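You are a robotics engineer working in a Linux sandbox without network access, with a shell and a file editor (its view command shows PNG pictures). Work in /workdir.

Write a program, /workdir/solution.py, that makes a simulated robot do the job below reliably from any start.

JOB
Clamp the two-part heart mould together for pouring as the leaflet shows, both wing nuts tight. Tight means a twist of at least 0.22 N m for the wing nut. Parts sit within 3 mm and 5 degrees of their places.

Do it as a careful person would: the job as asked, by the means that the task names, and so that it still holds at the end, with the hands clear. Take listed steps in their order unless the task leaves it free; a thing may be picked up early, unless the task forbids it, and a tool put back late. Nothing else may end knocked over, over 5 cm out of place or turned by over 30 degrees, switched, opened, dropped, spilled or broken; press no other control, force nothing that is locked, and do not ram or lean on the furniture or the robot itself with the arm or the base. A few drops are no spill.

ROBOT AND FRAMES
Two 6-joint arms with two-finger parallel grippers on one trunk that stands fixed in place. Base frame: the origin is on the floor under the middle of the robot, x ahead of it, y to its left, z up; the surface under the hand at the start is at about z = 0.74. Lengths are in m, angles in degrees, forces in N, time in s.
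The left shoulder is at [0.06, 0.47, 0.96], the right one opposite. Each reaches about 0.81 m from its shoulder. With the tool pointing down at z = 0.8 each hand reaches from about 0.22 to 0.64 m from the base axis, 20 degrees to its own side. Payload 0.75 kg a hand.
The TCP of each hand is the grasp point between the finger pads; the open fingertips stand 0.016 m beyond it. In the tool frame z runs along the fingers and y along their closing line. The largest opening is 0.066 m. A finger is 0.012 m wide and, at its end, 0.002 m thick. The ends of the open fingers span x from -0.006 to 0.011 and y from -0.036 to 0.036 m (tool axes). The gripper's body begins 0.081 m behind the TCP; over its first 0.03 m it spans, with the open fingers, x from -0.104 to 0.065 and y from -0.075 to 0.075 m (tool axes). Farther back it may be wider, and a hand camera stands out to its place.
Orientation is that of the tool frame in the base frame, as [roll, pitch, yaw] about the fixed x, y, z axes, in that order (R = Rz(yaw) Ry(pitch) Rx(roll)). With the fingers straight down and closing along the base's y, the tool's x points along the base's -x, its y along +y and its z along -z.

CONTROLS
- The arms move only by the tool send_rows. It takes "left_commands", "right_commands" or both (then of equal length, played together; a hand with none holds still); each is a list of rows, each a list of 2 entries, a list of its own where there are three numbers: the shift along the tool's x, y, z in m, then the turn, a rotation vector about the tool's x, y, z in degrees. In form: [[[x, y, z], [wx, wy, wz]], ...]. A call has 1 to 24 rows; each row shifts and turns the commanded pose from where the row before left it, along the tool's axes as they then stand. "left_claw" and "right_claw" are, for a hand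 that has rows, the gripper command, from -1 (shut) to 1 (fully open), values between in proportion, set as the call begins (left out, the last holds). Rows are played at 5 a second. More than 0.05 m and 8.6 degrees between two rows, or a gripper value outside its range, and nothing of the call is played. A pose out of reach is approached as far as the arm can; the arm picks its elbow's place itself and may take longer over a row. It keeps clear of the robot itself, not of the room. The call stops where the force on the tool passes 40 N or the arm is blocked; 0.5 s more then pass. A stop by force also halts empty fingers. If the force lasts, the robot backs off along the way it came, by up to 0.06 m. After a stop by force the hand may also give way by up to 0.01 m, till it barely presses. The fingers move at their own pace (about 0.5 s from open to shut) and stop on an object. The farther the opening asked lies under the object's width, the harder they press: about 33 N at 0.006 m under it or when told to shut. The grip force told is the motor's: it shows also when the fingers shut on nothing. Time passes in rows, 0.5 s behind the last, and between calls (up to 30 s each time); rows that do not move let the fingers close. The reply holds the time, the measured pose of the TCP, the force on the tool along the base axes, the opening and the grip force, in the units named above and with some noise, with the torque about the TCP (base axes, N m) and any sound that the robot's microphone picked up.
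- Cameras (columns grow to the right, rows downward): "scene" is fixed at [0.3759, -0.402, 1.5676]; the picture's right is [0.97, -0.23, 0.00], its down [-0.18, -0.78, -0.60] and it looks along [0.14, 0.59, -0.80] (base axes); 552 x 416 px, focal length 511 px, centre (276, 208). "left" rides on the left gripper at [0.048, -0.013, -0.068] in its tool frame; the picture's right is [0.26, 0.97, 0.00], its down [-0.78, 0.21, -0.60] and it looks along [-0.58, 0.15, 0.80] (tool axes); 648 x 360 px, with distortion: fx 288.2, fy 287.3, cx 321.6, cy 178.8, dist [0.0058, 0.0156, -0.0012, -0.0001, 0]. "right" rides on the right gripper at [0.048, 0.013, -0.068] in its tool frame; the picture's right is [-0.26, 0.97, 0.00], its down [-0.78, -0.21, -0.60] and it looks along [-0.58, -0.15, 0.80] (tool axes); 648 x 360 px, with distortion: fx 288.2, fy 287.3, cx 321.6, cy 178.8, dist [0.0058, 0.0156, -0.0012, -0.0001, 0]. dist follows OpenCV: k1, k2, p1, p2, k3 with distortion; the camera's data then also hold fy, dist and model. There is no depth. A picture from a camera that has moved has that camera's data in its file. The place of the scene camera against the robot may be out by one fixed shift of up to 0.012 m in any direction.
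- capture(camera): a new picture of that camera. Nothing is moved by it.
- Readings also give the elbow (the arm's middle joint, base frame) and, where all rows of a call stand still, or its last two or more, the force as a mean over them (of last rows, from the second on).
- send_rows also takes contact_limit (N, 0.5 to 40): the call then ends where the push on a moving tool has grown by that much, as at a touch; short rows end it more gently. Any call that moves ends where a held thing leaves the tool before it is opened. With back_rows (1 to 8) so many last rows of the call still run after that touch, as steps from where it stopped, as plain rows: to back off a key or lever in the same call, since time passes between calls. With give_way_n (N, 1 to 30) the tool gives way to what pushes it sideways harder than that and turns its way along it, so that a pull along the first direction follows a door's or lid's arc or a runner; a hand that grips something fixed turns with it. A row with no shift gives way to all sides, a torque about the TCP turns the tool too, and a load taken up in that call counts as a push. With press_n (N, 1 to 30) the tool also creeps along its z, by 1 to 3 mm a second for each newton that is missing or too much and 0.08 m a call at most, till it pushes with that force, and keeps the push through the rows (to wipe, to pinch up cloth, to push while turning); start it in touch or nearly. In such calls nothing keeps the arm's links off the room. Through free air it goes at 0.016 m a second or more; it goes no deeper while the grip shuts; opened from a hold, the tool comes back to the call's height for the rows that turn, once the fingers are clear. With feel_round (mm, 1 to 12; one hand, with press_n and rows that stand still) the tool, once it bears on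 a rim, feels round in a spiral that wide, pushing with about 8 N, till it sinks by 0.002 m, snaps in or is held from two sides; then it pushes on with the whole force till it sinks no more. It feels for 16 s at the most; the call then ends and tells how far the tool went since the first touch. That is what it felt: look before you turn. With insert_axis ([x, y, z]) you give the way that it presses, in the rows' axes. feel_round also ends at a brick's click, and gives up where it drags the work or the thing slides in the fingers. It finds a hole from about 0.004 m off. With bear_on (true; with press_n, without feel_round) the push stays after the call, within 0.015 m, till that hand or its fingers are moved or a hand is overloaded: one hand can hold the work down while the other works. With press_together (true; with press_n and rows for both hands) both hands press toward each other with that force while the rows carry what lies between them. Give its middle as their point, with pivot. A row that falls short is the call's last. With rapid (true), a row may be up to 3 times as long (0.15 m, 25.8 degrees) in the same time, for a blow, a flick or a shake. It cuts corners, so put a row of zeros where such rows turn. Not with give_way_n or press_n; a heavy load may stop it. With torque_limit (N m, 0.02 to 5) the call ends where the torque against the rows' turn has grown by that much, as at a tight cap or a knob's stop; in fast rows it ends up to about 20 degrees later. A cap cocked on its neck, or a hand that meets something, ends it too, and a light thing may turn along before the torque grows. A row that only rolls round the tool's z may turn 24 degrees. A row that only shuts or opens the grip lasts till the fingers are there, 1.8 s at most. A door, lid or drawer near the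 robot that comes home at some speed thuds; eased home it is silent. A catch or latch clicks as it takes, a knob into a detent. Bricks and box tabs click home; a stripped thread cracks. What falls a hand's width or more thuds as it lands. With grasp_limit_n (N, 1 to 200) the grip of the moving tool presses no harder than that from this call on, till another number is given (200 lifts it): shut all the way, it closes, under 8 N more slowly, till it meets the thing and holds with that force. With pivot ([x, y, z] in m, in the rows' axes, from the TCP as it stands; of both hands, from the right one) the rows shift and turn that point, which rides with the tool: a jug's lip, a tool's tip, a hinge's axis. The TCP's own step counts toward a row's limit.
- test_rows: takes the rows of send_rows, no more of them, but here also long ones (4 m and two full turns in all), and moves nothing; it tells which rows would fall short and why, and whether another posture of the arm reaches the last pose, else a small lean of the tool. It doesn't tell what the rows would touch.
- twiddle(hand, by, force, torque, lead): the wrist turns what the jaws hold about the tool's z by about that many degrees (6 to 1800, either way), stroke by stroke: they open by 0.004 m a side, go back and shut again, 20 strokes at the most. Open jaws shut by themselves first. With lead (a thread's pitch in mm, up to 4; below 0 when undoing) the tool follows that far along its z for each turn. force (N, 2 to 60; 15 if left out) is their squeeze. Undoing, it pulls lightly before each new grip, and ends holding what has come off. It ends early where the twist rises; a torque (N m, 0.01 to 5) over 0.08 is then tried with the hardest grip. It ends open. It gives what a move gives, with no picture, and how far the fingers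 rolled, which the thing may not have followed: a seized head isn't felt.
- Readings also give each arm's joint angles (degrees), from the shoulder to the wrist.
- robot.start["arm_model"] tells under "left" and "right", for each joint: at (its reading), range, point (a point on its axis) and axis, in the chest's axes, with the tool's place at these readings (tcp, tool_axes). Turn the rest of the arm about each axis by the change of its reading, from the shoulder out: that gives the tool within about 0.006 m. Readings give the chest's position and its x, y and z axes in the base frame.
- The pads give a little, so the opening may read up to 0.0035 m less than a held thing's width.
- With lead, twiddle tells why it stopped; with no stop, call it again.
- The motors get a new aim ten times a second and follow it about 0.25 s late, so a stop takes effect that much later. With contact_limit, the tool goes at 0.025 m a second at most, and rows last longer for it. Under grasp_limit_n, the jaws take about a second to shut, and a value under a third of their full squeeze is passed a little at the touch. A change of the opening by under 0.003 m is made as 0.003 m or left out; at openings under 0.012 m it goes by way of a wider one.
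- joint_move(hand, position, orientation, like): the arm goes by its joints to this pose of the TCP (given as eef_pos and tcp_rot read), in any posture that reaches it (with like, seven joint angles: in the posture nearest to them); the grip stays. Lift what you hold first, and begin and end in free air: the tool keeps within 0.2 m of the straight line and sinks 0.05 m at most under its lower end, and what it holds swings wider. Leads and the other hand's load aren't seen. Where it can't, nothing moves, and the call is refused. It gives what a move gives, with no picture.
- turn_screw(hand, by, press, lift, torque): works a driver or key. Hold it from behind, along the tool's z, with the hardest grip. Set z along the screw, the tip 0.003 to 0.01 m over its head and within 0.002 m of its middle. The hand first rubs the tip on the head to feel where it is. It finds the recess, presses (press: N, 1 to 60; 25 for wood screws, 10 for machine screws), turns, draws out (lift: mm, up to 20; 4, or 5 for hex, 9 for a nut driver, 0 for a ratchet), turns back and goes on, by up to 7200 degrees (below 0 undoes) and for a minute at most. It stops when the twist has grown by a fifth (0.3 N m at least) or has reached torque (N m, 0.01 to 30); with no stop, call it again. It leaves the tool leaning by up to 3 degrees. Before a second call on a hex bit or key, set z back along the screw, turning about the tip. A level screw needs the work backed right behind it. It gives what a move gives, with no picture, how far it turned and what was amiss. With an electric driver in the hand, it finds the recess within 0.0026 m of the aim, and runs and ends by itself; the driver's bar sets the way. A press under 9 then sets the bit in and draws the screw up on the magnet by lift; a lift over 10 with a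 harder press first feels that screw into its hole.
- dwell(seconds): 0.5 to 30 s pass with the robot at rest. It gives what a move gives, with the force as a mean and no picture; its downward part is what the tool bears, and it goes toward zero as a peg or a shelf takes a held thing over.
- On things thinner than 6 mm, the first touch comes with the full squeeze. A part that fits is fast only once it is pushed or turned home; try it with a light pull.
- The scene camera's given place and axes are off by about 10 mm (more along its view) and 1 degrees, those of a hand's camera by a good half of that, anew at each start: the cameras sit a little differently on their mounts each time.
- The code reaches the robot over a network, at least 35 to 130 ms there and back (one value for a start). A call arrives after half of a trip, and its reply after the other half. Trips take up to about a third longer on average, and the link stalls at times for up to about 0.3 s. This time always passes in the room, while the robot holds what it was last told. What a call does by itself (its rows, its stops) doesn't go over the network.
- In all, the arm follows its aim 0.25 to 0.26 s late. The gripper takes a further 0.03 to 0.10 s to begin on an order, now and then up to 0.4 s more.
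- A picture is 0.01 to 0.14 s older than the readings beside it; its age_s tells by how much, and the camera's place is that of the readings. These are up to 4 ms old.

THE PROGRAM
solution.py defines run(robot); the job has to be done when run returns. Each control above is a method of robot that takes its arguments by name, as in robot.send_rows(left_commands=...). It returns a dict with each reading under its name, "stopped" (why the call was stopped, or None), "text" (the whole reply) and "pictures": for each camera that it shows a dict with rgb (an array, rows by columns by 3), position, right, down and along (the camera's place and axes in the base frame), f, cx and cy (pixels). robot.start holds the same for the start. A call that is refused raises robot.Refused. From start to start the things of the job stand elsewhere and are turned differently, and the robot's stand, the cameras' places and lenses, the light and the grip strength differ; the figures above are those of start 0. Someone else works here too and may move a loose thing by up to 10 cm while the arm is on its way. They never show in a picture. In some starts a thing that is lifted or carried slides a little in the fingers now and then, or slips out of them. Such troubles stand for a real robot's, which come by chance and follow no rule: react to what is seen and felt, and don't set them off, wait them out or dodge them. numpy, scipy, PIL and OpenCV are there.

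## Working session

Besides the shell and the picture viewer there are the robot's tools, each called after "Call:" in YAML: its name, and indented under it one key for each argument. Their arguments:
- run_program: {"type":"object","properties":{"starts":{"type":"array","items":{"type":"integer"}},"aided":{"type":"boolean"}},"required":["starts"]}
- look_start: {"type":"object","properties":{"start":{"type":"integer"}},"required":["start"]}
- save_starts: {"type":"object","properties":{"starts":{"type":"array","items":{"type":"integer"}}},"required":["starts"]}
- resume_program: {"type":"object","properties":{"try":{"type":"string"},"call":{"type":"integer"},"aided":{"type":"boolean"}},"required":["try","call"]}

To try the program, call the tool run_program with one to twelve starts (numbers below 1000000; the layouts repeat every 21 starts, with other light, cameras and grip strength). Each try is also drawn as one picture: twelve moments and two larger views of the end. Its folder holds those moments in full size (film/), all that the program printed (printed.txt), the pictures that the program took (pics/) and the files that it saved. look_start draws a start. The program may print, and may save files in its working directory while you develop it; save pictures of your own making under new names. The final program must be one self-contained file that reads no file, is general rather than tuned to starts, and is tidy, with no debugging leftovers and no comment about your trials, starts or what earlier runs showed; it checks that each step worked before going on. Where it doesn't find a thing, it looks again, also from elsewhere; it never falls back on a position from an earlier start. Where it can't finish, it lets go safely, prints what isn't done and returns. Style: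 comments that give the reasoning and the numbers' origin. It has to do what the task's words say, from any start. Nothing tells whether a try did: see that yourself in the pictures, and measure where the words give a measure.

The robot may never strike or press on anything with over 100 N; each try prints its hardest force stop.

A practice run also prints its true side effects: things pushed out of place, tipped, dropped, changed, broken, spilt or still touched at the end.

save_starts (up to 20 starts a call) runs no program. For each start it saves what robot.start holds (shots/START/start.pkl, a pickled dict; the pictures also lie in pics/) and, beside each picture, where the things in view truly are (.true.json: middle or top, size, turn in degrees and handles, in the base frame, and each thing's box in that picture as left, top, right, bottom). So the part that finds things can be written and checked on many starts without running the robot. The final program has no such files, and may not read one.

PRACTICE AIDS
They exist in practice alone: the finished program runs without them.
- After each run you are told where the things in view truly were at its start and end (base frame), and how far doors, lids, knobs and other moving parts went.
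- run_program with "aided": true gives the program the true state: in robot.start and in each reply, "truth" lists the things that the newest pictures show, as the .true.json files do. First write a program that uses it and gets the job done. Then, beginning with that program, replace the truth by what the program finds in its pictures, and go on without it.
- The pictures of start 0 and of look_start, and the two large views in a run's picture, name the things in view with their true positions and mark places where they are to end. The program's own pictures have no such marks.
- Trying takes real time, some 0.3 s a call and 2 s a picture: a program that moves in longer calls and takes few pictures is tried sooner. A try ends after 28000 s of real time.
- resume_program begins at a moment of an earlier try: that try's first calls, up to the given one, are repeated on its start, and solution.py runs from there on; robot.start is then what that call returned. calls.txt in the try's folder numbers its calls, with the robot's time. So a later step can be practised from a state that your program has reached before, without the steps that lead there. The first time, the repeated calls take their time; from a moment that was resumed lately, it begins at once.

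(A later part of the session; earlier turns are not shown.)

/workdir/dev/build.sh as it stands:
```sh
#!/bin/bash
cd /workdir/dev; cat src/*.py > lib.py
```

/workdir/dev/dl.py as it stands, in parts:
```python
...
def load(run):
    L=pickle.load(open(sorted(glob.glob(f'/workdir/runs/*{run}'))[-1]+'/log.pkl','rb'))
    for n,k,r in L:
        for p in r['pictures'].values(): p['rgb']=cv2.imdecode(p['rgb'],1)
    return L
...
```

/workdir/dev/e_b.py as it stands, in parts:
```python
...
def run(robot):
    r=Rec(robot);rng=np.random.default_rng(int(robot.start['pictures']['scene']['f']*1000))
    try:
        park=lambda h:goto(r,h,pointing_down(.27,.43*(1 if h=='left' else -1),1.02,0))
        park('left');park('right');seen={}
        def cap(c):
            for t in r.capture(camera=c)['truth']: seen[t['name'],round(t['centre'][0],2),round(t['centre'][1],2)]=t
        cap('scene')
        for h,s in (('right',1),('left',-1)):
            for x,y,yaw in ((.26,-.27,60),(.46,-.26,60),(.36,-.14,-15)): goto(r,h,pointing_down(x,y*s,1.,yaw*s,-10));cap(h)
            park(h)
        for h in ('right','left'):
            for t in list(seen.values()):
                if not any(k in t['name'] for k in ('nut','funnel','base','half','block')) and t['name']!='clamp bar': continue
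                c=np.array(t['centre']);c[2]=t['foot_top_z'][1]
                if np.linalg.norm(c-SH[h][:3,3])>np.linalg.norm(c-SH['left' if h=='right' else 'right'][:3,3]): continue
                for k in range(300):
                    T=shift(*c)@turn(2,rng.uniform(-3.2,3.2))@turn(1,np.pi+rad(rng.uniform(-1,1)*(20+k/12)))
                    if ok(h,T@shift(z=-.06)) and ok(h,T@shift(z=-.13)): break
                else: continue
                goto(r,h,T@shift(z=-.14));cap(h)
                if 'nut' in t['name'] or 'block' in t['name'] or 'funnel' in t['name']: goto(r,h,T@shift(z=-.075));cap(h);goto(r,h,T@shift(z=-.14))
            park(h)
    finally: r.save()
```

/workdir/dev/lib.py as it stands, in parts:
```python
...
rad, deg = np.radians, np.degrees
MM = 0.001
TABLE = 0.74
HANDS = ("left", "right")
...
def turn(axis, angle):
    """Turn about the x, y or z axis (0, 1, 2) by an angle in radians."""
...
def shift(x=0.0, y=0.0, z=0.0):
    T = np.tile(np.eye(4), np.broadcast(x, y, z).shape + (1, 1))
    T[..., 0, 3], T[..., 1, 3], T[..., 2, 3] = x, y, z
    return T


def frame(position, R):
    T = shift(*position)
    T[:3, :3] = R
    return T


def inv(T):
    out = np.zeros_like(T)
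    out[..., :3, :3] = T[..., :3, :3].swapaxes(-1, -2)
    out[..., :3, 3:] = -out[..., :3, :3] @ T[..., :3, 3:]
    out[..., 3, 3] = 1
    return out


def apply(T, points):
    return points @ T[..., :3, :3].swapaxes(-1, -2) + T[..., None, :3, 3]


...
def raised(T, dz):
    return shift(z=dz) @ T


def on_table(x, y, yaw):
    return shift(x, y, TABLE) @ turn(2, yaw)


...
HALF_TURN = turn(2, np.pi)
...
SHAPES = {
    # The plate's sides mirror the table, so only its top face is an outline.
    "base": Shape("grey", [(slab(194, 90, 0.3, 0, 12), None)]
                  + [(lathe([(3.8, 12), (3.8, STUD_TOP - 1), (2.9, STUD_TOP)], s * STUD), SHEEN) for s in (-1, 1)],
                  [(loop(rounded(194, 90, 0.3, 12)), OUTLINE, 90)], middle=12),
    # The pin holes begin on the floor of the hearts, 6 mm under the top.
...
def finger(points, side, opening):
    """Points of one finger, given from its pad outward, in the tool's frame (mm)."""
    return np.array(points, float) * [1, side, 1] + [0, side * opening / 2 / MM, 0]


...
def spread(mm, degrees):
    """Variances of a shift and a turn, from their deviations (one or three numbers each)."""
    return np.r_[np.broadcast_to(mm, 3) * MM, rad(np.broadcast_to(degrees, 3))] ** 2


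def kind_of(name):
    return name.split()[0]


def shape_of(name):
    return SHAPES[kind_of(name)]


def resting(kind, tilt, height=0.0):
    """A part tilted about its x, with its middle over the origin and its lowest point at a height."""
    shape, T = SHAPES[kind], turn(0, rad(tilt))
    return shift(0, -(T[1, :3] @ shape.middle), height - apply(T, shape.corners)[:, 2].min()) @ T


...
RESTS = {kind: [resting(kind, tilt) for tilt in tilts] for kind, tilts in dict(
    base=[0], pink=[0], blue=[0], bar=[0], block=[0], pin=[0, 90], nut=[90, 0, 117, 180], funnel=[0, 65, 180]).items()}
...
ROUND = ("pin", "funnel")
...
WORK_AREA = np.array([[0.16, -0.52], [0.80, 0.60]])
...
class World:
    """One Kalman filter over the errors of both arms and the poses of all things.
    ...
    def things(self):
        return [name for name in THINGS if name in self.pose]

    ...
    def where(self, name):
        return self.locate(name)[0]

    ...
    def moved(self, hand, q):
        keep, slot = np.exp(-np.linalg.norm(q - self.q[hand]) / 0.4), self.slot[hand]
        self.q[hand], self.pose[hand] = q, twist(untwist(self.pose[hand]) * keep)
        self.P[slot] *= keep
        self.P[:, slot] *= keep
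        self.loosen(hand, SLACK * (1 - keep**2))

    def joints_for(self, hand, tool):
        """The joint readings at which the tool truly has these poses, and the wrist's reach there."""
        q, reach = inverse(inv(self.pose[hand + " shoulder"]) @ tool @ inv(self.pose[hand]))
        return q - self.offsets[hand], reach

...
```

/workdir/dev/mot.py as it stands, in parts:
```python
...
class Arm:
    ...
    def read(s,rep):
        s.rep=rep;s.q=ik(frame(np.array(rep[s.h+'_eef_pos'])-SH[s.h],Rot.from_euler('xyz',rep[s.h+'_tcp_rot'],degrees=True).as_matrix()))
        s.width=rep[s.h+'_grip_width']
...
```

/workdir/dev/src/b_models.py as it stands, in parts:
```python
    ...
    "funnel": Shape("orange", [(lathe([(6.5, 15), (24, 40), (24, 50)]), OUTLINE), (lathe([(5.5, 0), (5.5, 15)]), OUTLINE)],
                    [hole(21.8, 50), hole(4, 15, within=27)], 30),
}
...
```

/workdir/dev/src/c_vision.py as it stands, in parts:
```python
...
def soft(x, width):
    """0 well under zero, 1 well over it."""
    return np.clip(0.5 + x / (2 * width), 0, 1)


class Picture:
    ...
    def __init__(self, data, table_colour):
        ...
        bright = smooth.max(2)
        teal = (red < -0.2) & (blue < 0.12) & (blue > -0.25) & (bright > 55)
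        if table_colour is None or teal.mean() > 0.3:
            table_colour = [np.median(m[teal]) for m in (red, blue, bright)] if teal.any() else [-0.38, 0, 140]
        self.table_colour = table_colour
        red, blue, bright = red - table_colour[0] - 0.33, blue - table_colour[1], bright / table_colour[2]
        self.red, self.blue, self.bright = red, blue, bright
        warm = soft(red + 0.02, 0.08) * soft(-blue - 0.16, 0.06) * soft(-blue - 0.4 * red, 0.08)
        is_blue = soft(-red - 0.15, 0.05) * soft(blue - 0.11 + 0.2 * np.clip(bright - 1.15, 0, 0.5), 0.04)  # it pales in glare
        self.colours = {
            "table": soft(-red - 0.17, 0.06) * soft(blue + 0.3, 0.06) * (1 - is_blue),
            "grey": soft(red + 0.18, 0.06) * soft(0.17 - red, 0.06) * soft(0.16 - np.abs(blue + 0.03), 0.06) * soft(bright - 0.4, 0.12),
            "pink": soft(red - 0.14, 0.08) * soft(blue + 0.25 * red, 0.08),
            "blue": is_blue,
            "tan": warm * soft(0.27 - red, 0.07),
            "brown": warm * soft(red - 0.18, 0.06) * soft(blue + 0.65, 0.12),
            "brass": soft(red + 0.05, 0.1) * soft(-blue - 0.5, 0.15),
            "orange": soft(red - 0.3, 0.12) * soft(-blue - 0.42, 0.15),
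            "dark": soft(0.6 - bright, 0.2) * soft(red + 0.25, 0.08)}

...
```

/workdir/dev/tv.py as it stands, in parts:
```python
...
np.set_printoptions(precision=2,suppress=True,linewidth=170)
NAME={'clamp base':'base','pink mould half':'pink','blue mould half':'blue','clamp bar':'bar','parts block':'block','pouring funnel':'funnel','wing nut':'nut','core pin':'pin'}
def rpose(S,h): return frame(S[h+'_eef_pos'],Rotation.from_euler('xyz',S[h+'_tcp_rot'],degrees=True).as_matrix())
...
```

View /workdir/view/a.png

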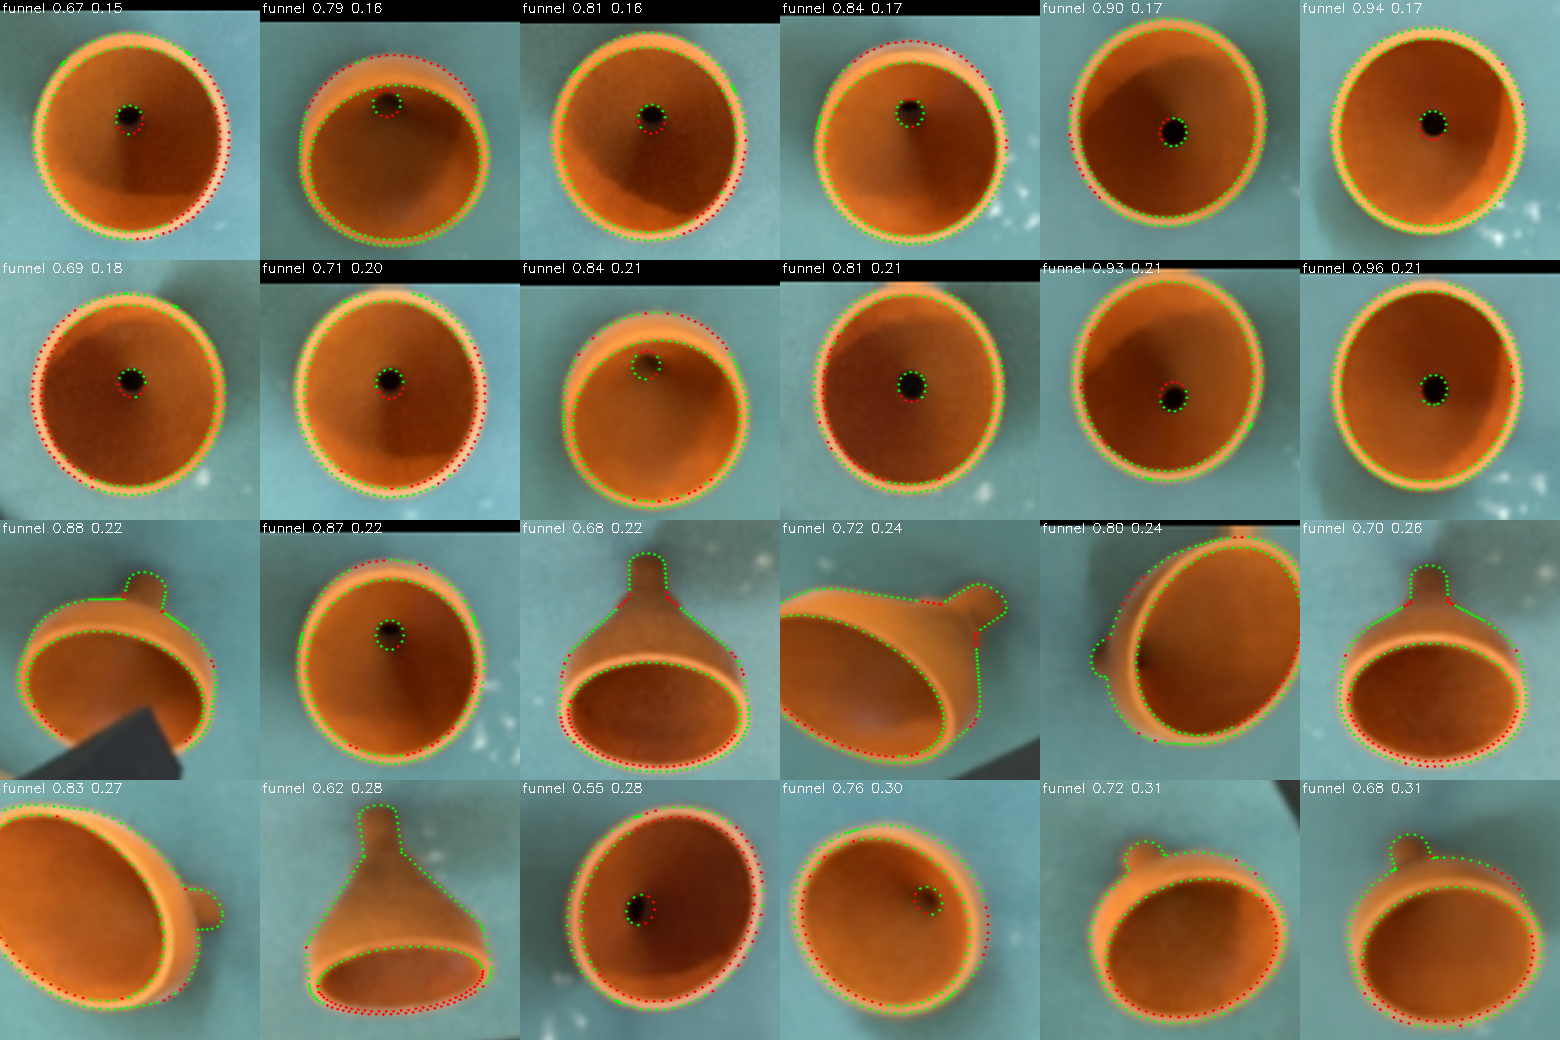

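```bash
cd /workdir/dev; python3 - <<'E'
p='/workdir/dev/src/c_vision.py';s=open(p).read()
s=s.replace('''        is_blue = soft(-red - 0.15, 0.05) * soft(blue - 0.11 + 0.2 * np.clip(bright - 1.15, 0, 0.5), 0.04)  # it pales in glare
''','''        glare = np.clip(bright - 1.15, 0, 0.5)  # colours pale where a channel saturates
        is_blue = soft(-red - 0.15, 0.05) * soft(blue - 0.11 + 0.2 * glare, 0.04)
''')
s=s.replace('''soft(red - 0.3, 0.12) * soft(-blue - 0.42, 0.15),''','''soft(red - 0.3 + 0.3 * glare, 0.12) * soft(-blue - 0.42 + 0.4 * glare, 0.15),''')
open(p,'w').write(s)
E
sed -i 's/hole(4, 15, within=27)/hole(3.8, 12.5, within=24)/' src/b_models.py; cat mot.py; cat e_a.py; cat e_a9.py | head -60
```

```text
import numpy as np, pickle, cv2
from scipy.spatial.transform import Rotation as Rot
UP=np.hypot(.3,.06);KN=np.arctan2(.06,.3);FO=.3;HAND=.1998
SH={'left':np.array([.06,.47,.96]),'right':np.array([.06,-.47,.96])}
rad=np.radians;deg=np.degrees
def Rx(a): c,s=np.cos(a),np.sin(a);return np.array([[1.,0,0],[0,c,-s],[0,s,c]])
def Rz(a): c,s=np.cos(a),np.sin(a);return np.array([[c,-s,0],[s,c,0],[0,0,1.]])
def Ry(a): c,s=np.cos(a),np.sin(a);return np.array([[c,0,s],[0,1.,0],[-s,0,c]])
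def frame(p=(0,0,0),R=None):
    T=np.eye(4);T[:3,3]=p
    if R is not None:T[:3,:3]=R
    return T
def inv(T): return frame(-T[:3,:3].T@T[:3,3],T[:3,:3].T)
def apply(T,P): return P@T[:3,:3].T+T[:3,3]
def twist(v): return frame(v[:3],Rot.from_rotvec(v[3:]).as_matrix())
def untwist(T): return np.r_[T[:3,3],Rot.from_matrix(T[:3,:3]).as_rotvec()]
def wrap(a): return (a+np.pi)%(2*np.pi)-np.pi
def fk(q):
    R1=Rz(q[0]);R3=R1@Ry(q[1]+q[2])
    W=R1@Ry(q[1]+KN)[:,2]*UP+R3[:,2]*FO
    R=R3@Rz(q[3])@Ry(q[4])@Rz(q[5])
    return frame(W+R[:,2]*HAND,R)
def ik(T):
    R=T[:3,:3];W=T[:3,3]-R[:,2]*HAND;d=np.linalg.norm(W)
    a1=np.arctan2(W[1],W[0]);el=np.arctan2(np.hypot(W[0],W[1]),W[2])
    b=np.arccos(np.clip((UP**2+d*d-FO**2)/(2*UP*d),-1,1));c=np.arccos(np.clip((FO**2+d*d-UP**2)/(2*FO*d),-1,1))
    a2=el-b-KN;a3=el+c-a2
    M=(Rz(a1)@Ry(a2+a3)).T@R
    g=1
    return np.array([a1,a2,a3,np.arctan2(g*M[1,2],g*M[0,2]),g*np.arccos(M[2,2]),np.arctan2(g*M[2,1],-g*M[2,0])])
def grav(q):
    R1=Rz(q[0]);R3=R1@Ry(q[1]+q[2]);E=R1@Ry(q[1]+KN)[:,2]*UP;W=E+R3[:,2]*FO
    R4=R3@Rz(q[3]);R=R4@Ry(q[4])@Rz(q[5])
    P=[np.zeros(3),np.zeros(3),E,W,W,W];A=[np.array([0,0,1.]),R1[:,1],R1[:,1],R3[:,2],R4[:,1],R[:,2]]
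    ms=[(.8,E*.65,1),(.32,E+(W-E)*.35,2),(.41,E+(W-E)*.8,3),(.11,W+R[:,2]*.04,4),(.6,W+R[:,2]*.11+R[:,0]*.005,5)]
    return np.array([sum(np.cross(c-P[j],[0,0,-9.81*m])@A[j] for m,c,k in ms if k>=j) for j in range(6)])
def down(yaw=0,pitch=0,roll=0): return Rz(rad(yaw))@Ry(-rad(pitch))@Rx(rad(roll))@np.diag([-1.,1,-1])
def reach(h,T): return np.linalg.norm(T[:3,3]-T[:3,2]*HAND-SH[h])
LOG=[];OUT=open('out.txt','w')
def say(*a): print(*a,file=OUT,flush=True)
np.set_printoptions(precision=2,suppress=True,linewidth=200)
class Arm:
    def __init__(s,robot,h,cal=None):
        s.r=robot;s.h=h;s.rep=robot.start;s.cal=np.zeros(12) if cal is None else np.array(cal)
        s.bias=np.zeros((2,6));s.read(robot.start);s.cmd=None;s.tag=''
    def read(s,rep):
        s.rep=rep;s.q=ik(frame(np.array(rep[s.h+'_eef_pos'])-SH[s.h],Rot.from_euler('xyz',rep[s.h+'_tcp_rot'],degrees=True).as_matrix()))
        s.width=rep[s.h+'_grip_width']
    def tool(s,q=None): return frame(SH[s.h])@twist(s.cal[6:])@fk((s.q if q is None else q)+s.cal[:6])
    def joints(s,T): return ik(inv(frame(SH[s.h])@twist(s.cal[6:]))@T)-s.cal[:6]
    def edges(s,q):
        g=grav(q);mid=-g*rad([0,.145,.17,1.6,.8,0]);half=rad([.12,.25,.2,.12,.25,.12])+np.abs(g)*rad([0,.075,.07,0,0,0])
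        return np.array([mid-half,mid+half])+s.bias
    def call(s,name,**k):
        q0=s.q;rep=getattr(s.r,name)(**k);s.read(rep)
        LOG.append(dict(name=name,tag=s.tag,h=s.h,q0=q0,q=s.q,cmd=s.cmd,rep={k:v for k,v in rep.items() if k not in('pictures','truth')}))
        assert 'out of reach' not in rep['text'],rep['text']
        return rep
    def jump(s,q):
        e=s.edges(q);s.cmd=q+np.where(q>s.q,e[1],e[0]);T=frame(SH[s.h])@fk(s.cmd)
        return s.call('joint_move',hand=s.h,position=T[:3,3].tolist(),orientation=Rot.from_matrix(T[:3,:3]).as_euler('xyz',degrees=True).tolist())
    def rows(s,cmds):
        out=[];c=s.cmd
        for q in cmds:
            n=1
            while True:
                T=[fk(c+(q-c)*t) for t in np.linspace(0,1,n+1)];R=[untwist(inv(a)@b) for a,b in zip(T,T[1:])]
                if all(np.linalg.norm(r[:3])<.049 and np.linalg.norm(r[3:])<rad(8.5) for r in R): break
                n+=1
            out+=[([r[:3].tolist(),deg(r[3:]).tolist()],c+(q-c)*(i+1)/n) for i,r in enumerate(R)];c=q
        return out
    def play(s,path,hold=1,claw=None,learn=True,tol=rad(.03),**k):
        cmds=[];prev=s.q;off=s.cmd-s.q;way=np.zeros(6)
        for q in path:
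            e=s.edges(q);d=np.where(np.abs(q-prev)>tol,np.sign(q-prev),0)
            off=np.where(d>0,e[1],np.where(d<0,e[0],np.clip(off,e[0],e[1])));way=np.where(d!=0,d,way);prev=np.where(d!=0,q,prev);cmds.append(prev+off)
        rows=s.rows(cmds+[cmds[-1] if cmds else s.cmd]*hold);q0=s.q
        if claw is not None:k[s.h+'_claw']=claw
        for i in range(0,len(rows),24):
            s.cmd=rows[i:i+24][-1][1];rep=s.call('send_rows',**{s.h+'_commands':[r for r,c in rows[i:i+24]]},**k)
            if rep['stopped']: say('STOP',rep['stopped']);return rep
        LOG[-1].update(way=way,goal=prev)
        if learn:
            err=s.cmd-s.q-s.edges(s.q)
            for j in np.flatnonzero(way):
                i=int(way[j]>0);moved=abs(s.q[j]-q0[j])>rad(.04)
                if moved: s.bias[i,j]+=.7*err[i,j]
                else: s.bias[i,j]+=max(err[i,j]*way[j],0)*way[j]
        return rep
    def line(s,T,step=.03,turn=7,T0=None,q0=None):
        T0=s.tool() if T0 is None else T0;q0=s.joints(T0);q1=s.joints(T);v=Rot.from_matrix(T0[:3,:3].T@T[:3,:3]).as_rotvec()
        n=int(max(1,np.ceil(np.linalg.norm(T[:3,3]-T0[:3,3])/step),np.ceil(deg(np.abs(q1-q0)[3:].max())/turn)));P=[]
        for t in np.linspace(0,1,n+1)[1:]:
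            R=s.tool(q0+(q1-q0)*t)[:3,:3] if deg(np.linalg.norm(v))>20 or abs(q1[5]-q0[5])>1 else T0[:3,:3]@Rot.from_rotvec(v*t).as_matrix()
            P.append(s.joints(frame(T0[:3,3]+(T[:3,3]-T0[:3,3])*t,R)))
        return P
    def miss(s,T):
        A=s.tool();return np.r_[(A[:3,3]-T[:3,3])*1000,deg(Rot.from_matrix(A[:3,:3]@T[:3,:3].T).as_rotvec())]
    def go(s,T,step=.03,**k): return s.play(s.line(T,step),**k)
    def settle(s,T,tol=.4,n=5):
        for i in range(n):
            m=s.miss(T)
            if np.hypot(*m[:2])<tol and abs(m[2])<2*tol and np.abs(m[3:]).max()<.5: break
            s.play([s.joints(T)])
        return s.miss(T)
    def claw(s,width,hold=3,**k): return s.play([],hold=hold,claw=float(np.clip(width/.033-1,-1,1)),learn=False,**k)
    def cap(s,cam=None):
        rep=s.r.capture(camera=cam or s.h);p=rep['pictures'][cam or s.h]
        LOG.append(dict(name='capture',tag=s.tag,h=s.h,cam=cam or s.h,q=s.q,width=s.width,pic={**p,'rgb':cv2.imencode('.png',p['rgb'])[1]},truth=rep.get('truth')));return rep
def save(): pickle.dump(LOG,open('log.pkl','wb'))
def flat(x,y,yaw,z=.74): return frame((x,y,z),Rz(yaw))
def up(T,dz): return frame(T[:3,3]+[0,0,dz],T[:3,:3])
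def ok(a,T):
    q=deg(a.joints(T));return reach(a.h,T)<LIM[0] and abs(q[5])<168 and 22<q[4]<122 and abs(q[3])<100
def shot(a,tag,cam=None):
    a.tag=tag;r=a.cap(cam);say('  pic',len(LOG),tag,[(t['name'][:9],t['centre'],t['yaw'],t['tilt']) for t in r['truth'] if any(k in t['name'] for k in WATCH)]);return r['truth']
def st(a,tag,T=None): r=a.rep;say(tag,'t',r['t'],'miss',a.miss(T) if T is not None else a.tool()[:3,3]*1000,'w',a.width,'gf',r[a.h+'_grip_force'],'F',r[a.h+'_contact_force'],'M',r[a.h+'_ft_torque'],r['stopped'] or '',[l for l in r['text'].split('\n') if not l.startswith(('t:','left_','right_','chest','left j','right j'))])
def travel(a,T,z=.88,**k):
    A=a.tool();P=a.line(up(A,max(0,z-A[2,3])));B=up(T,max(0,z-T[2,3]));P+=a.line(B,T0=a.tool(P[-1]));P+=a.line(T,T0=B,step=.015);a.play(P,learn=False,**k)
def fine(a,T,P=np.zeros(3),tol=.0004,n=8):
    for i in range(n):
        e=(apply(T,P)-apply(a.tool(),P))[:2]
        if np.linalg.norm(e)<tol: break
        if np.linalg.norm(e)>.0025 or np.abs(a.miss(T)[3:]).max()>1.2 or abs(a.miss(T)[2])>2.5: a.play([a.joints(T)],learn=False);continue
        J=np.array([(apply(a.tool(a.q+np.eye(6)[j]*1e-4),P)-apply(a.tool(),P))[:2]/1e-4 for j in (3,4)]).T
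        d=np.linalg.solve(J.T@J+1e-4*np.eye(2),J.T@e);c=a.cmd.copy();c[3:5]+=d*1.0
        rows=a.rows([c]);a.cmd=c;a.call('send_rows',**{a.h+'_commands':[r for r,_ in rows]})
    return i
def dip(a,dz):
    d=(a.tool(a.q+[0,1e-4,0,0,0,0])[2,3]-a.tool()[2,3])/1e-4;c=a.cmd.copy();c[1]=a.q[1]+a.edges(a.q)[1,1]-dz/d
    rows=a.rows([c,c]);a.cmd=c;a.call('send_rows',**{a.h+'_commands':[r for r,_ in rows]})
def grasp(a,T,opening,tag,**k):
    travel(a,up(T,.025),claw=opening/.033-1);a.go(up(T,.012),step=.005,learn=False);fine(a,up(T,.012),tol=.0007);shot(a,tag+' hover');a.go(T,step=.004,learn=False);fine(a,T,tol=.0006);st(a,tag+' at',T)
    a.claw(0,**k);st(a,tag+' shut',T);G=a.tool();a.go(up(G,.05),step=.015,learn=False);st(a,tag+' lifted');shot(a,tag+' lifted');return G
def insert(a,T,P,depth,tag,over=.002):
    H=up(T,depth+.002);travel(a,up(H,.012),z=max(.88,H[2,3]+.03));a.go(H,step=.004,learn=False);n=fine(a,H,P);st(a,f'{tag} hover {n}',H);shot(a,tag+' hover')
    dip(a,.005);st(a,tag+' dip',T);a.go(up(T,-over),step=.003,learn=False);st(a,tag+' down',T)
def release(a,w,tag):
    a.claw(w);A=a.tool();a.go(frame(A[:3,3]-A[:3,2]*.06,A[:3,:3]),step=.012,learn=False);return shot(a,tag+' released')
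def setup(robot):
    s=KEY[tuple(robot.start['pictures']['scene']['position'].round(3).tolist())] if 'scene' in (robot.start.get('pictures') or {}) and robot.start['t']==0 else START
    A={h:Arm(robot,h,CAL[s,h][0]) for h in SH};return s,A,{n:flat(*o,z=.752 if n=='bar' else .74) for n,o in OBJ[s].items()}
def home(a):
    T=frame((.25,SH[a.h][1]*.9,1.02),down(0))
    a.jump(a.joints(T)) if a.cmd is None else travel(a,T)
def best(a,Ts): return min(Ts,key=lambda T:(not ok(a,T),abs(a.joints(T)[5])))
FLIP=frame(R=Rz(np.pi))
def boxg(th,ztip,flip=0,x0=0):
    th=rad(th);b=np.array([np.sin(th),0,np.cos(th)]);x=np.array([np.cos(th),0,-np.sin(th)])*(1-2*flip);R=np.c_[x,np.cross(-b,x),-b]
    return frame(np.array([x0,0,ztip+.005*abs(np.sin(th))])+b*.016-x*.003,R)
def pick(a,A,B,Gs):
    C=[(G,f) for G in Gs for f in (np.eye(4),FLIP) if ok(a,A@G) and ok(a,up(A@G,.05)) and ok(a,B@f@G) and ok(a,up(B@f@G,.06))]
    G,f=min(C,key=lambda c:-c[0][2,2]*-5+abs(a.joints(A@c[0])[5]-a.joints(B@c[1]@c[0])[5])*.02);return G,B@f
def move(a,A,B,Gs,opening,depth,tag,rel,centre=True):
    G,B=pick(a,A,B,Gs);Tg=grasp(a,A@G,opening,tag);H=inv(Tg)@A;H=frame(R=H[:3,:3],p=[H[0,3],inv(G)[1,3],H[2,3]])
    insert(a,B@inv(H),H[:3,3],depth,tag);return release(a,rel,tag)

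LIM=[.57]
def push(a,dq,hold=1):
    c=a.cmd+dq;rows=a.rows([c]*hold);a.cmd=c;a.call('send_rows',**{a.h+'_commands':[r for r,_ in rows]})
def lower(a,T,P=np.zeros(3),step=.003,tol=.001,log=None,press=False):
    stall=0;tr=[]
    for i in range(30):
        left=apply(a.tool(),P)[2]-apply(T,P)[2]
        if left<tol and not press or stall==3: break
        if stall: push(a,rad([0,.22,.12,0,0,0]))
        else: a.play([a.joints(up(T,max(left-step,-.001 if not press else -1)))],learn=False,hold=0)
        now=apply(a.tool(),P)-apply(T,P);stall=stall+1 if left-now[2]<.0007 else 0;tr.append(tuple((now*1000).round(1).tolist()))
    say('   lower',tr);return left
def grasp(a,T,opening,tag,**k):
    travel(a,up(T,.025),claw=opening/.033-1);a.go(up(T,.014),step=.005,learn=False);fine(a,up(T,.014),tol=.0007);lower(a,T,step=.005);fine(a,up(T,a.miss(T)[2]/1000),tol=.0007);st(a,tag+' at',T)
    a.claw(0,**k);G=a.tool();a.go(up(G,.05),step=.015,learn=False);say('   w',a.width);shot(a,tag+' lifted');return G
def insert(a,T,P,depth,tag):
    H=up(T,depth+.003);travel(a,up(H,.014),z=max(.88,H[2,3]+.03));lower(a,H,P,step=.005);H=up(T,a.miss(T)[2]/1000);n=fine(a,H,P);shot(a,tag+' hover')
    lower(a,T,P,press=True);st(a,tag+' down',T)
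def seen(a,A,name,z0):
    travel(a,max((T for T in (frame(A[:3,3]+[0,0,.15]-Rz(rad(y))@[d,0,0],down(y)) for y in (-30,0,30) for d in (.05,.1,.15)) if ok(a,T)),key=lambda T:T[0,3]))
    for t in a.cap()['truth']:
        if t['name']==name and np.hypot(*(A[:2,3]-t['centre'][:2]))>.002: say('moved',t);return flat(*t['centre'][:2],rad(t['yaw']),A[2,3])
    return A
def roll(a,d,claw=None,pre=0,**k):
    n=int(np.ceil(abs(d)/23));a.cmd=a.cmd+rad([0,0,0,0,0,d])
    if claw is not None:k[a.h+'_claw']=claw/.033-1
    r=a.call('send_rows',**{a.h+'_commands':[[[0,0,0],[0,0,0]]]*pre+[[[0,0,0],[0,0,d/n]]]*n},**k)
    if r['stopped']: a.cmd=a.q.copy()
    return r
def turn(a,S,wing,n,step):
    T=station(a,S,0,wing);travel(a,up(T,.04),claw=.052/.033-1);lower(a,T,step=.005)
    q=a.joints(T);c=q+a.edges(q).mean(0)+rad([0,.12,.1,0,0,0]);jm(a,c);say(deg(q),reach(a.h,T))
    for i in range(n):
        a.claw(.022,hold=1);jm(a,c+rad([0,0,0,0,0,25]));tr=[];big=0
        for k in np.arange(25+step,min(224,170-deg(c[5])),step):
            r=jm(a,c+rad([0,0,0,0,0,k]));M=a.tool()[:3,2]@r[a.h+'_ft_torque'];tr.append((k,round(M,2),round(deg(a.cmd-a.q)[5],1),round(a.width*1000,1)))
            ex=[l for l in r['text'].split('\n') if not l.startswith(('t:','left_','right_','chest','left j','right j'))]
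            if ex: say(ex)
            if abs(M)>.18: say('   ',k,a.miss(T)[:3]);shot(a,'hard')
            if abs(M)>.5 or np.hypot(*a.miss(T)[:2])>8: big=1;break
        say(i,a.miss(T)[:3],[tuple(map(float,t)) for t in tr]);shot(a,'t')
        c[5]+=rad(k-223)
        if big: jm(a,a.cmd-rad([0,0,0,0,0,12]))
        a.claw(.052,hold=1)
        if big: break
        jm(a,c)
    jm(a,a.joints(up(a.tool(),.05)));shot(a,'off');home(a)
def run(robot):
    try:
        s,A,O=setup(robot);a=A['right'];home(a);home(A['left'])
        turn(A['left'],np.array([.384,.090,.811]),97,4,11)
        t=[t for t in a.cap('scene')['truth'] if t['name']=='wing nut' and t['centre'][1]<0][0]
        turn(a,np.array([*t['centre'][:2],.811]),t['yaw'],1,4)
        F=flat(.651,-.238,0);F[:3,:3]=Rz(np.arctan2(*(F[:3,3]-SH['right'])[1::-1]));WATCH[:]=['funnel']
        Q=flat(.376,.013,0,.779);Q[:3,:3]=Rz(np.arctan2(*(Q[:3,3]-SH['right'])[1::-1]))
        move(a,F,Q,[boxg(-th,.036,1) for th in (0,5,10,15,20,25,30)],.066,.019,'funnel',.066);home(a);shot(a,'end','scene')
    finally: save()
```

```bash
cd /workdir/dev/src; cat > e_plan.py <<'E'


# ---------------------------------------------------------------- room for the hand

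CELL = 0.002
MAP_CORNER, MAP_SIZE = np.array([0.0, -0.7]), (480, 700)


def grid(*axes):
    return np.array(list(itertools.product(*axes)), float)


def finger_points(opening):
    """Points all over both fingers, in the tool's frame."""
    points = []
    for z in (16.5, 11, 5, -2, -10, -19, -29, -40, -52, -65):
        back, front = np.interp(z, [-60, -39.5, 16.5], [-28, -22, -1.8]), np.interp(z, [-50, -24.5, 16.5], [22, 16.3, 8.2])
        outer = np.interp(z, [-70, -24.5, 16.5], [42, 19.7, 2])
        points.append(grid(np.linspace(back, front, 3), np.linspace(0, outer, 2 if z > -15 else 3), [z]))
    return np.vstack([finger(np.vstack(points), side, opening) for side in (-1, 1)]) * MM


# The gripper's rail, the box on one side of it, the camera on the other, and the wrist.
BODY = np.vstack([grid([-28, 0, 28], np.linspace(-75, 75, 8), [-78]),
                  grid([-104, -84, -64, -44], [-24, 0, 24], [-81]), grid([-104], [-24, 0, 24], [-105, -130]),
                  grid([40, 64], [-28, -10, 10, 28], [-56]), grid([66], [-28, 0, 28], [-80, -105]),
                  grid([-45, 0, 45], [-45, 0, 45], [-140, -200])]) * MM


def clutter_heights(free):
    """Heights to assume where the table is not seen bare: 40 mm at the edge, then as steep as the leaflet."""
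    inside = cv2.distanceTransform((~free).astype(np.uint8), cv2.DIST_L2, 5) * CELL
    heights = np.where(free, 0, np.minimum(0.04 + 1.8 * inside, 0.28)).astype(np.float32)
    heights[:round((WORK_AREA[0, 0] + 0.02 - MAP_CORNER[0]) / CELL)] = 0.04  # the robot's own stand
    return heights


class Relief:
    """Height map of all that stands on the table, but for one thing and what the hands hold."""

    def __init__(self, world, without=None):
        heights = world.clutter.copy()
        for name in world.things():
            if name != without and world.parent[name] not in HANDS:
                for V, _ in shape_of(name).pieces:
                    points, mask = apply(world.where(name), V), np.zeros(MAP_SIZE, np.float32)
                    cells = np.round((points[:, :2] - MAP_CORNER) / CELL).astype(np.int32)[:, ::-1]
                    cv2.fillConvexPoly(mask, cv2.convexHull(cells), points[:, 2].max() - TABLE)
                    heights = np.maximum(heights, mask)
        # Widened, so that nothing slips between the points that stand for the hand.
        self.near, self.wide = (TABLE + cv2.dilate(heights, cv2.getStructuringElement(cv2.MORPH_ELLIPSE, (k, k))) for k in (5, 15))

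    @staticmethod
    def above(heights, poses, points):
        """How far the lowest of the points stays over the map, for each pose."""
        points = apply(poses, points)
        i, j = (np.clip(((points[..., k] - MAP_CORNER[k]) / CELL + 0.5).astype(int), 0, MAP_SIZE[k] - 1) for k in (0, 1))
        return (points[..., 2] - heights[i, j]).min(-1)

    def gap(self, tools, opening):
        """Room under a hand at work: the fingers may come close, the body keeps 8 mm more."""
        return np.minimum(self.above(self.near, tools, finger_points(opening)), self.above(self.wide, tools, BODY) - 0.008)

    def gap_in_passing(self, tools, opening, load):
        return self.above(self.wide, tools, np.vstack([finger_points(opening), BODY, load]))


def bulk(kind):
    """Points on the box round a part, no more than 15 mm apart."""
    low, high = SHAPES[kind].corners.min(0), SHAPES[kind].corners.max(0)
    return grid(*[np.linspace(a, b, int((b - a) / 0.015) + 2) for a, b in zip(low, high)])


def strain(world, hand, tools):
    """Cost of the arm's posture; infinite where it is out of reach or near a joint's end.

    Close to full stretch the tool's height wanders by millimetres, and with the wrist nearly
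    straight its first and last joints swing wildly.
    """
    q, reach = world.joints_for(hand, tools)
    _, shoulder, elbow, roll, bend, spin = np.moveaxis(deg(q), -1, 0)
    possible = ((reach < 0.597) & (shoulder < 66) & (elbow < 155) & (np.abs(roll) < 105)
                & (bend > 14) & (bend < 121) & (np.abs(spin) < 167))
    excess = [(reach - 0.54) / 0.025, np.abs(roll) / 70, (35 - bend) / 15, (bend - 105) / 15, (np.abs(spin) - 150) / 15]
    return np.where(possible, sum(np.maximum(x, 0) ** 2 for x in excess), np.inf)


def lean(tools):
    return deg(np.arccos(np.clip(-tools[..., 2, 2], -1, 1)))


def effort(world, relief, hand, tools, opening):
    """Cost of working at these tool poses, with the ways in and out: straight up, and back along the fingers."""
    cost = strain(world, hand, tools) + (lean(tools) / 28) ** 2
    for away in (lambda T: raised(T, 0.04), lambda T: T @ shift(z=-0.05)):
        ok = np.isfinite(cost)
        cost[ok] += 0.2 * strain(world, hand, away(tools[ok]))
    for back in (0, 0.015, 0.03):
        for part in np.array_split(np.flatnonzero(np.isfinite(cost)), len(cost) // 5000 + 1):
            cost[part] += np.where(relief.gap(tools[part] @ shift(z=-back), opening) < -0.2 * MM, np.inf, 0)
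    return cost


# ---------------------------------------------------------------- grasps

PAD = 3.2  # the middle of a fingertip lies this far along the tool's x (mm)


def grasp(point, angle, depth, flip):
    """Tool pose in a part's frame, closing along its y, with `point` `depth` mm behind the fingertips.

    The tool leans `angle` degrees from the part's z, and `flip` chooses the camera's side.
    """
    return shift(*np.array(point) * MM) @ turn(1, np.pi + rad(angle)) @ turn(2, np.pi * flip) @ shift(-PAD * MM, 0, (depth - 16.5) * MM)


def flat_grasps(lowest, offsets=(0,)):
    """Across a slab's width, the lower corner of the fingertips `lowest` mm over its underside."""
    return [(grasp((x, 0, lowest + 5 * abs(np.sin(rad(a)))), a, 0, 0), abs(x) / 25)
            for x in offsets for a in range(-50, 51, 5)]


class Grip:
    """How a kind of part is taken: the opening before, the width read when it is held, the grasps and their costs."""

    def __init__(self, opening, width, grasps, symmetries):
        self.opening, self.width, self.symmetries = opening, width, np.array(symmetries)
        self.grasps, self.costs = (np.array(column) for column in zip(*grasps))


EITHER_WAY, SPINS = [np.eye(4), HALF_TURN], turn(2, rad(np.arange(0, 360, 10)))
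GRIPS = {
    # The fingertips stay over the fence, over the pink half and over the blue half, which is wider than the bar.
    "pink": Grip(0.066, (0.051, 0.057), flat_grasps(7), EITHER_WAY),
    "blue": Grip(0.066, (0.051, 0.057), flat_grasps(6), EITHER_WAY),
    "bar": Grip(0.060, (0.040, 0.045), flat_grasps(1.2, (0, -20, 20, -40, 40)), EITHER_WAY),
    # A standing pin is taken near its top. A lying one leaves room only for the very tips.
    "pin": Grip(0.024, (0.003, 0.0065),
                [(grasp((0, 0, 28.5), a, 5.5, f), 0) for a in range(0, 56, 5) for f in (0, 1)]
                + [(grasp((-2.4, 0, 25), a, -5 * np.cos(rad(a)) / np.sin(rad(a)), f), 2) for a in (50, 55, 60, 90) for f in (0, 1)],
                [*SPINS, *(SPINS @ shift(z=34 * MM) @ turn(0, np.pi))]),
    # A nut is taken by its wing tips, from any side: that lets it be stood up.
    "nut": Grip(0.054, (0.0345, 0.040),
                [(turn(2, np.pi / 2) @ grasp((0, 0, 15), a, d, f), c) for a in range(0, 181, 5) for f in (0, 1)
                 for d, c in [(5.5, 0), (4, 1)]], EITHER_WAY),
    "funnel": Grip(0.066, (0.044, 0.050), [(grasp((0, 0, 45), a, 8, f), 0) for a in range(0, 66, 5) for f in (0, 1)], SPINS)}

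# How a part may be set down on the way: (tilt when let go, tilt it comes to rest in, cost of the detour).
# A nut let go 15 degrees off upright falls onto its foot, which spares the hand that much lean.
DETOURS = dict(pink=[(0, 0, 3)], blue=[(0, 0, 3)], bar=[(0, 0, 4)], pin=[(0, 0, 7), (90, 90, 6)],
               nut=[(0, 0, 3), (15, 0, 3.5), (90, 90, 3), (117, 117, 5)], funnel=[(0, 0, 6), (65, 65, 8)])


class Route:
    """The cheapest way to get a thing to a goal pose, with either hand and as many new grips as it takes."""

    def __init__(self, world, name, goal):
        self.world, self.name, self.goal = world, name, goal
        self.kind, self.grip, self.relief = kind_of(name), GRIPS[kind_of(name)], Relief(world, name)
        self.stops = []
        taking = self.costs(world.where(name)) + np.tile(self.grip.costs, 2)
        ahead = self.costs(goal)
        if (taking + ahead).min() > 4.5:  # below that no detour can be cheaper
            ahead = self.with_detours(ahead)
        best = (taking + ahead)[0].argmin()
        self.cost, self.hand = (taking + ahead)[0, best], HANDS[best // len(self.grip.grasps)]
        self.grasp = self.grip.grasps[best % len(self.grip.grasps)]

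    def costs(self, pose, spots=np.eye(4)[None], grasps=None, hands=HANDS):
        """Cost of each hand and grasp (columns) at the thing in a pose, carried over to each spot (rows)."""
        grasps = self.grip.grasps if grasps is None else grasps
        tools = pose @ self.grip.symmetries[:, None] @ grasps
        lowest = apply(spots[0] @ tools, np.vstack([finger_points(self.grip.opening), BODY]))[..., 2].min(-1)
        turns, which = np.nonzero((lean(tools) < 58) & (lowest > TABLE - 0.2 * MM))
        tools = (spots[:, None] @ tools[turns, which]).reshape(-1, 4, 4)
        out = np.full((len(hands), len(grasps), len(spots)), np.inf)
        for h, hand in enumerate(hands):
            np.minimum.at(out[h], which, effort(self.world, self.relief, hand, tools, self.grip.opening).reshape(len(spots), -1).T)
        return out.reshape(-1, len(spots)).T

    def with_detours(self, direct):
        """Cost to the goal from each hand and grasp, by value iteration over the free spots of the table."""
        tables = []
        for dropped, rested, cost in DETOURS[self.kind]:
            yaws = [0] if rested == 0 and self.kind in ROUND else np.arange(0, 360 if dropped else 180, 20)
            x, y, yaw = grid(np.arange(0.24, 0.55, 0.045), np.arange(-0.36, 0.37, 0.045), rad(yaws)).T
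            spots, put, get = on_table(x, y, yaw), resting(self.kind, dropped), resting(self.kind, rested)
            points = apply(get, bulk(self.kind))
            spots = spots[self.relief.above(self.relief.wide, spots, points * [1.15, 1.15, 0]) > -MM]
            if len(spots):
                taking = self.costs(get, spots)
                tables.append((spots, put, get, taking if dropped == rested else self.costs(put, spots), taking, cost))
        ahead = direct
        for _ in range(4):
            self.stops = [(spots, put, get, cost + (taking + np.tile(self.grip.costs, 2) + ahead).min(1))
                          for spots, put, get, _, taking, cost in tables]
            ahead = np.min([direct[0]] + [(table[3] + stop[3][:, None]).min(0) for table, stop in zip(tables, self.stops)], 0)
        return ahead

    def best_turn(self, pose, grasp):
        """Of the poses that look like this one, the one that suits the hand best with this grasp."""
        poses = pose @ self.grip.symmetries
        costs = effort(self.world, self.relief, self.hand, poses @ grasp, self.grip.opening)
        return poses[costs.argmin()], costs.min()

    def destination(self):
        """Where to take the thing as it now sits in the hand: (pose, pose it will come to rest in, or None at the goal)."""
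        held, here = inv(self.world.pose[self.name]), self.world.where(self.name)[:2, 3]
        pose, cost = self.best_turn(self.goal, held)
        if not self.stops and cost > 8:
            self.with_detours(self.costs(self.goal))
        options = [(cost, pose, None)]
        for spots, put, get, onward in self.stops:
            # A millimetre up, as the grasp may have come out a little deeper than planned.
            costs = self.costs(raised(put, MM), spots, held[None], [self.hand])[:, 0] + onward
            k = (costs + np.linalg.norm(spots[:, :2, 3] - here, axis=1)).argmin()
            pose = raised(self.best_turn(raised(spots[k] @ put, MM), held)[0], -MM)
            options.append((costs[k], pose, spots[k] @ get @ inv(spots[k] @ put) @ pose))
        cost, pose, rest = min(options, key=lambda option: option[0])
        return (pose, rest) if np.isfinite(cost) else (None, None)
E
cd ..; ./build.sh; cat > tp.py <<'E'
import json,time,sys
from lib import *
np.set_printoptions(precision=2,suppress=True,linewidth=170)
SH={'left':shift(.06,.47,.96),'right':shift(.06,-.47,.96)}
NAME={'clamp base':'base','pink mould half':'pink','blue mould half':'blue','clamp bar':'bar','parts block':'block','pouring funnel':'funnel','wing nut':'nut','core pin':'pin','clamp bar rest':'rest'}
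LAY=json.load(open('layouts.json'))
def world(l):
    W=World(SH,{h:np.eye(4) for h in HANDS});cnt={}
    free=np.zeros(MAP_SIZE,bool);free[80:365,100:]=True;free[220:,525:]=False
    for t in LAY[str(l)]:
        k=NAME.get(t['name'])
        if not k: continue
        cnt[k]=cnt.get(k,0)+1;n=f'{k} {cnt[k]}' if k in('nut','pin') else k
        T=on_table(*t['centre'][:2],rad(t['yaw']));T=T@RESTS['nut'][0] if k=='nut' else raised(T,t['foot_top_z'][0]-TABLE)
        W.put(n,None,T,spread(1,1))
    W.clutter=clutter_heights(free);return W
GOAL={'pink':shift(z=.012),'pin 1':shift(-.031,0,.015),'pin 2':shift(.031,0,.015),'blue':shift(z=.032),'bar':shift(z=.05),'nut 1':shift(-.078,0,.065),'nut 2':shift(.078,0,.065),'funnel':shift(z=.042)}
def desc(W,h,T): q,d=W.joints_for(h,T);return f"{lean(T):.0f}°{d:.2f}"
for l in (map(int,sys.argv[1:]) if sys.argv[1:] else range(21)):
    W=world(l);out=[];t0=time.time()
    for n,g in GOAL.items():
        if n not in W.pose: out.append(n+' absent');continue
        G=W.where('base')@g;txt=n+':'
        for i in range(5):
            R=Route(W,n,G)
            if not np.isfinite(R.cost): txt+=' IMPOSSIBLE';break
            if i==0: txt+=f'[{R.cost:.0f}]'
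            A,_=R.best_turn(W.where(n),R.grasp);txt+=f' {R.hand[0].upper()} '+desc(W,R.hand,A@R.grasp)
            W.moved(R.hand,W.joints_for(R.hand,A@R.grasp)[0]);W.put(n,R.hand,inv(R.grasp),spread(1,1))
            B,rest=R.destination();txt+='>'+desc(W,R.hand,B@R.grasp)
            if rest is None: break
            txt+=f'(t{deg(np.arccos(rest[2,2])):.0f})';W.put(n,None,rest,spread(1,1))
        W.put(n,None,G,spread(1,1));out.append(txt)
    print(l,f'{time.time()-t0:.0f}s',' | '.join(out),flush=True)
E
export OMP_NUM_THREADS=1; timeout 550 python3 tp.py 0 1 2 3
```

```text
0 24s pink:[0] L 0°0.50>0°0.54 | pin 1:[7] R 10°0.55>10°0.51(t0) L 0°0.54>0°0.53 | pin 2:[8] R 20°0.55>20°0.53(t0) L 5°0.51>5°0.55 | blue: IMPOSSIBLE | bar: IMPOSSIBLE | nut 1:[10] R 0°0.53>0°0.51(t90) L 35°0.54>40°0.52(t0) L 0°0.38>0°0.50 | nut 2: IMPOSSIBLE | funnel:[3] L 30°0.55>30°0.46
1 19s pink:[0] L 0°0.37>0°0.53 | pin 1 absent | pin 2 absent | blue:[1] L 10°0.55>10°0.50 | bar:[14] L 45°0.58>45°0.49(t0) L 0°0.37>0°0.54 | nut 1:[8] R 40°0.40>35°0.43(t0) R 5°0.36>5°0.55 | nut 2:[9] L 10°0.55>10°0.38(t90) L 45°0.51>45°0.53 | funnel:[0] R 10°0.43>10°0.54
2 16s pink:[2] L 20°0.48>20°0.56 | pin 1:[1] R 15°0.55>15°0.52 | pin 2:[2] R 25°0.54>25°0.53 | blue:[8] L 5°0.58>5°0.41(t0) R 15°0.54>15°0.55 | bar:[7] R 35°0.56>35°0.46 | nut 1:[9] L 25°0.46>50°0.52(t0) R 0°0.54>0°0.53 | nut 2:[8] R 30°0.54>45°0.52(t0) L 5°0.54>5°0.55 | funnel:[1] R 15°0.51>15°0.55
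3 26s pink:[7] L 0°0.49>0°0.50(t0) R 30°0.54>30°0.56 | pin 1:[4] R 35°0.54>35°0.55 | pin 2:[2] R 20°0.47>20°0.56 | blue:[9] L 25°0.55>25°0.47(t0) R 30°0.53>30°0.56 | bar:[8] R 30°0.58>30°0.54 | nut 1:[10] R 5°0.53>5°0.54(t90) L 45°0.52>45°0.50 | nut 2:[7] R 40°0.48>50°0.50 | funnel:[3] R 30°0.50>30°0.55
```

```bash
cd /workdir/dev; python3 - <<'E'
import json,glob,numpy as np
L={}
for s in range(41):
    for f in glob.glob(f'/workdir/shots/{s}/**/*.true.json',recursive=True):
        T=json.load(open(f));T=T if isinstance(T,list) else T.get('things',T)
        for t in T: L.setdefault(s%21,{})[t['name'],round(t['centre'][0],2),round(t['centre'][1],2)]={k:t[k] for k in('name','centre','size','yaw','foot_top_z','tilt')}
old=json.load(open('layouts.json'))
for l,T in old.items():
    for t in T: L[int(l)][t['name'],round(t['centre'][0],2),round(t['centre'][1],2)]=t
json.dump({l:list(v.values()) for l,v in L.items()},open('layouts2.json','w'))
for l in range(21):
    v=list(L[l].values());c={}
    for t in v: c[t['name']]=c.get(t['name'],0)+1
    print(l,len(v),c.get('wing nut'),c.get('core pin'),[(t['centre'],t['size'],t['yaw']) for t in v if 'leaflet' in t['name']][:2])
print([(t['name'],t['centre'],t['size'],t['yaw']) for t in L[0].values() if 'cott' in t['name']])
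E
```

```text
0 12 2 2 []
1 12 2 2 []
2 11 2 2 []
3 13 2 2 []
4 11 2 1 []
5 12 2 2 []
6 12 2 2 []
7 13 2 2 []
8 12 2 2 []
9 11 2 2 []
10 12 2 2 []
11 13 2 2 []
12 13 2 2 []
13 13 2 2 []
14 13 2 2 []
15 13 2 2 []
16 14 2 2 []
17 12 2 2 []
18 16 2 2 []
19 12 2 2 []
20 10 2 2 []
[('cottage ridge beam', [0.514, 0.51, 0.746], [0.028, 0.124, 0.013], -90.0)]
```

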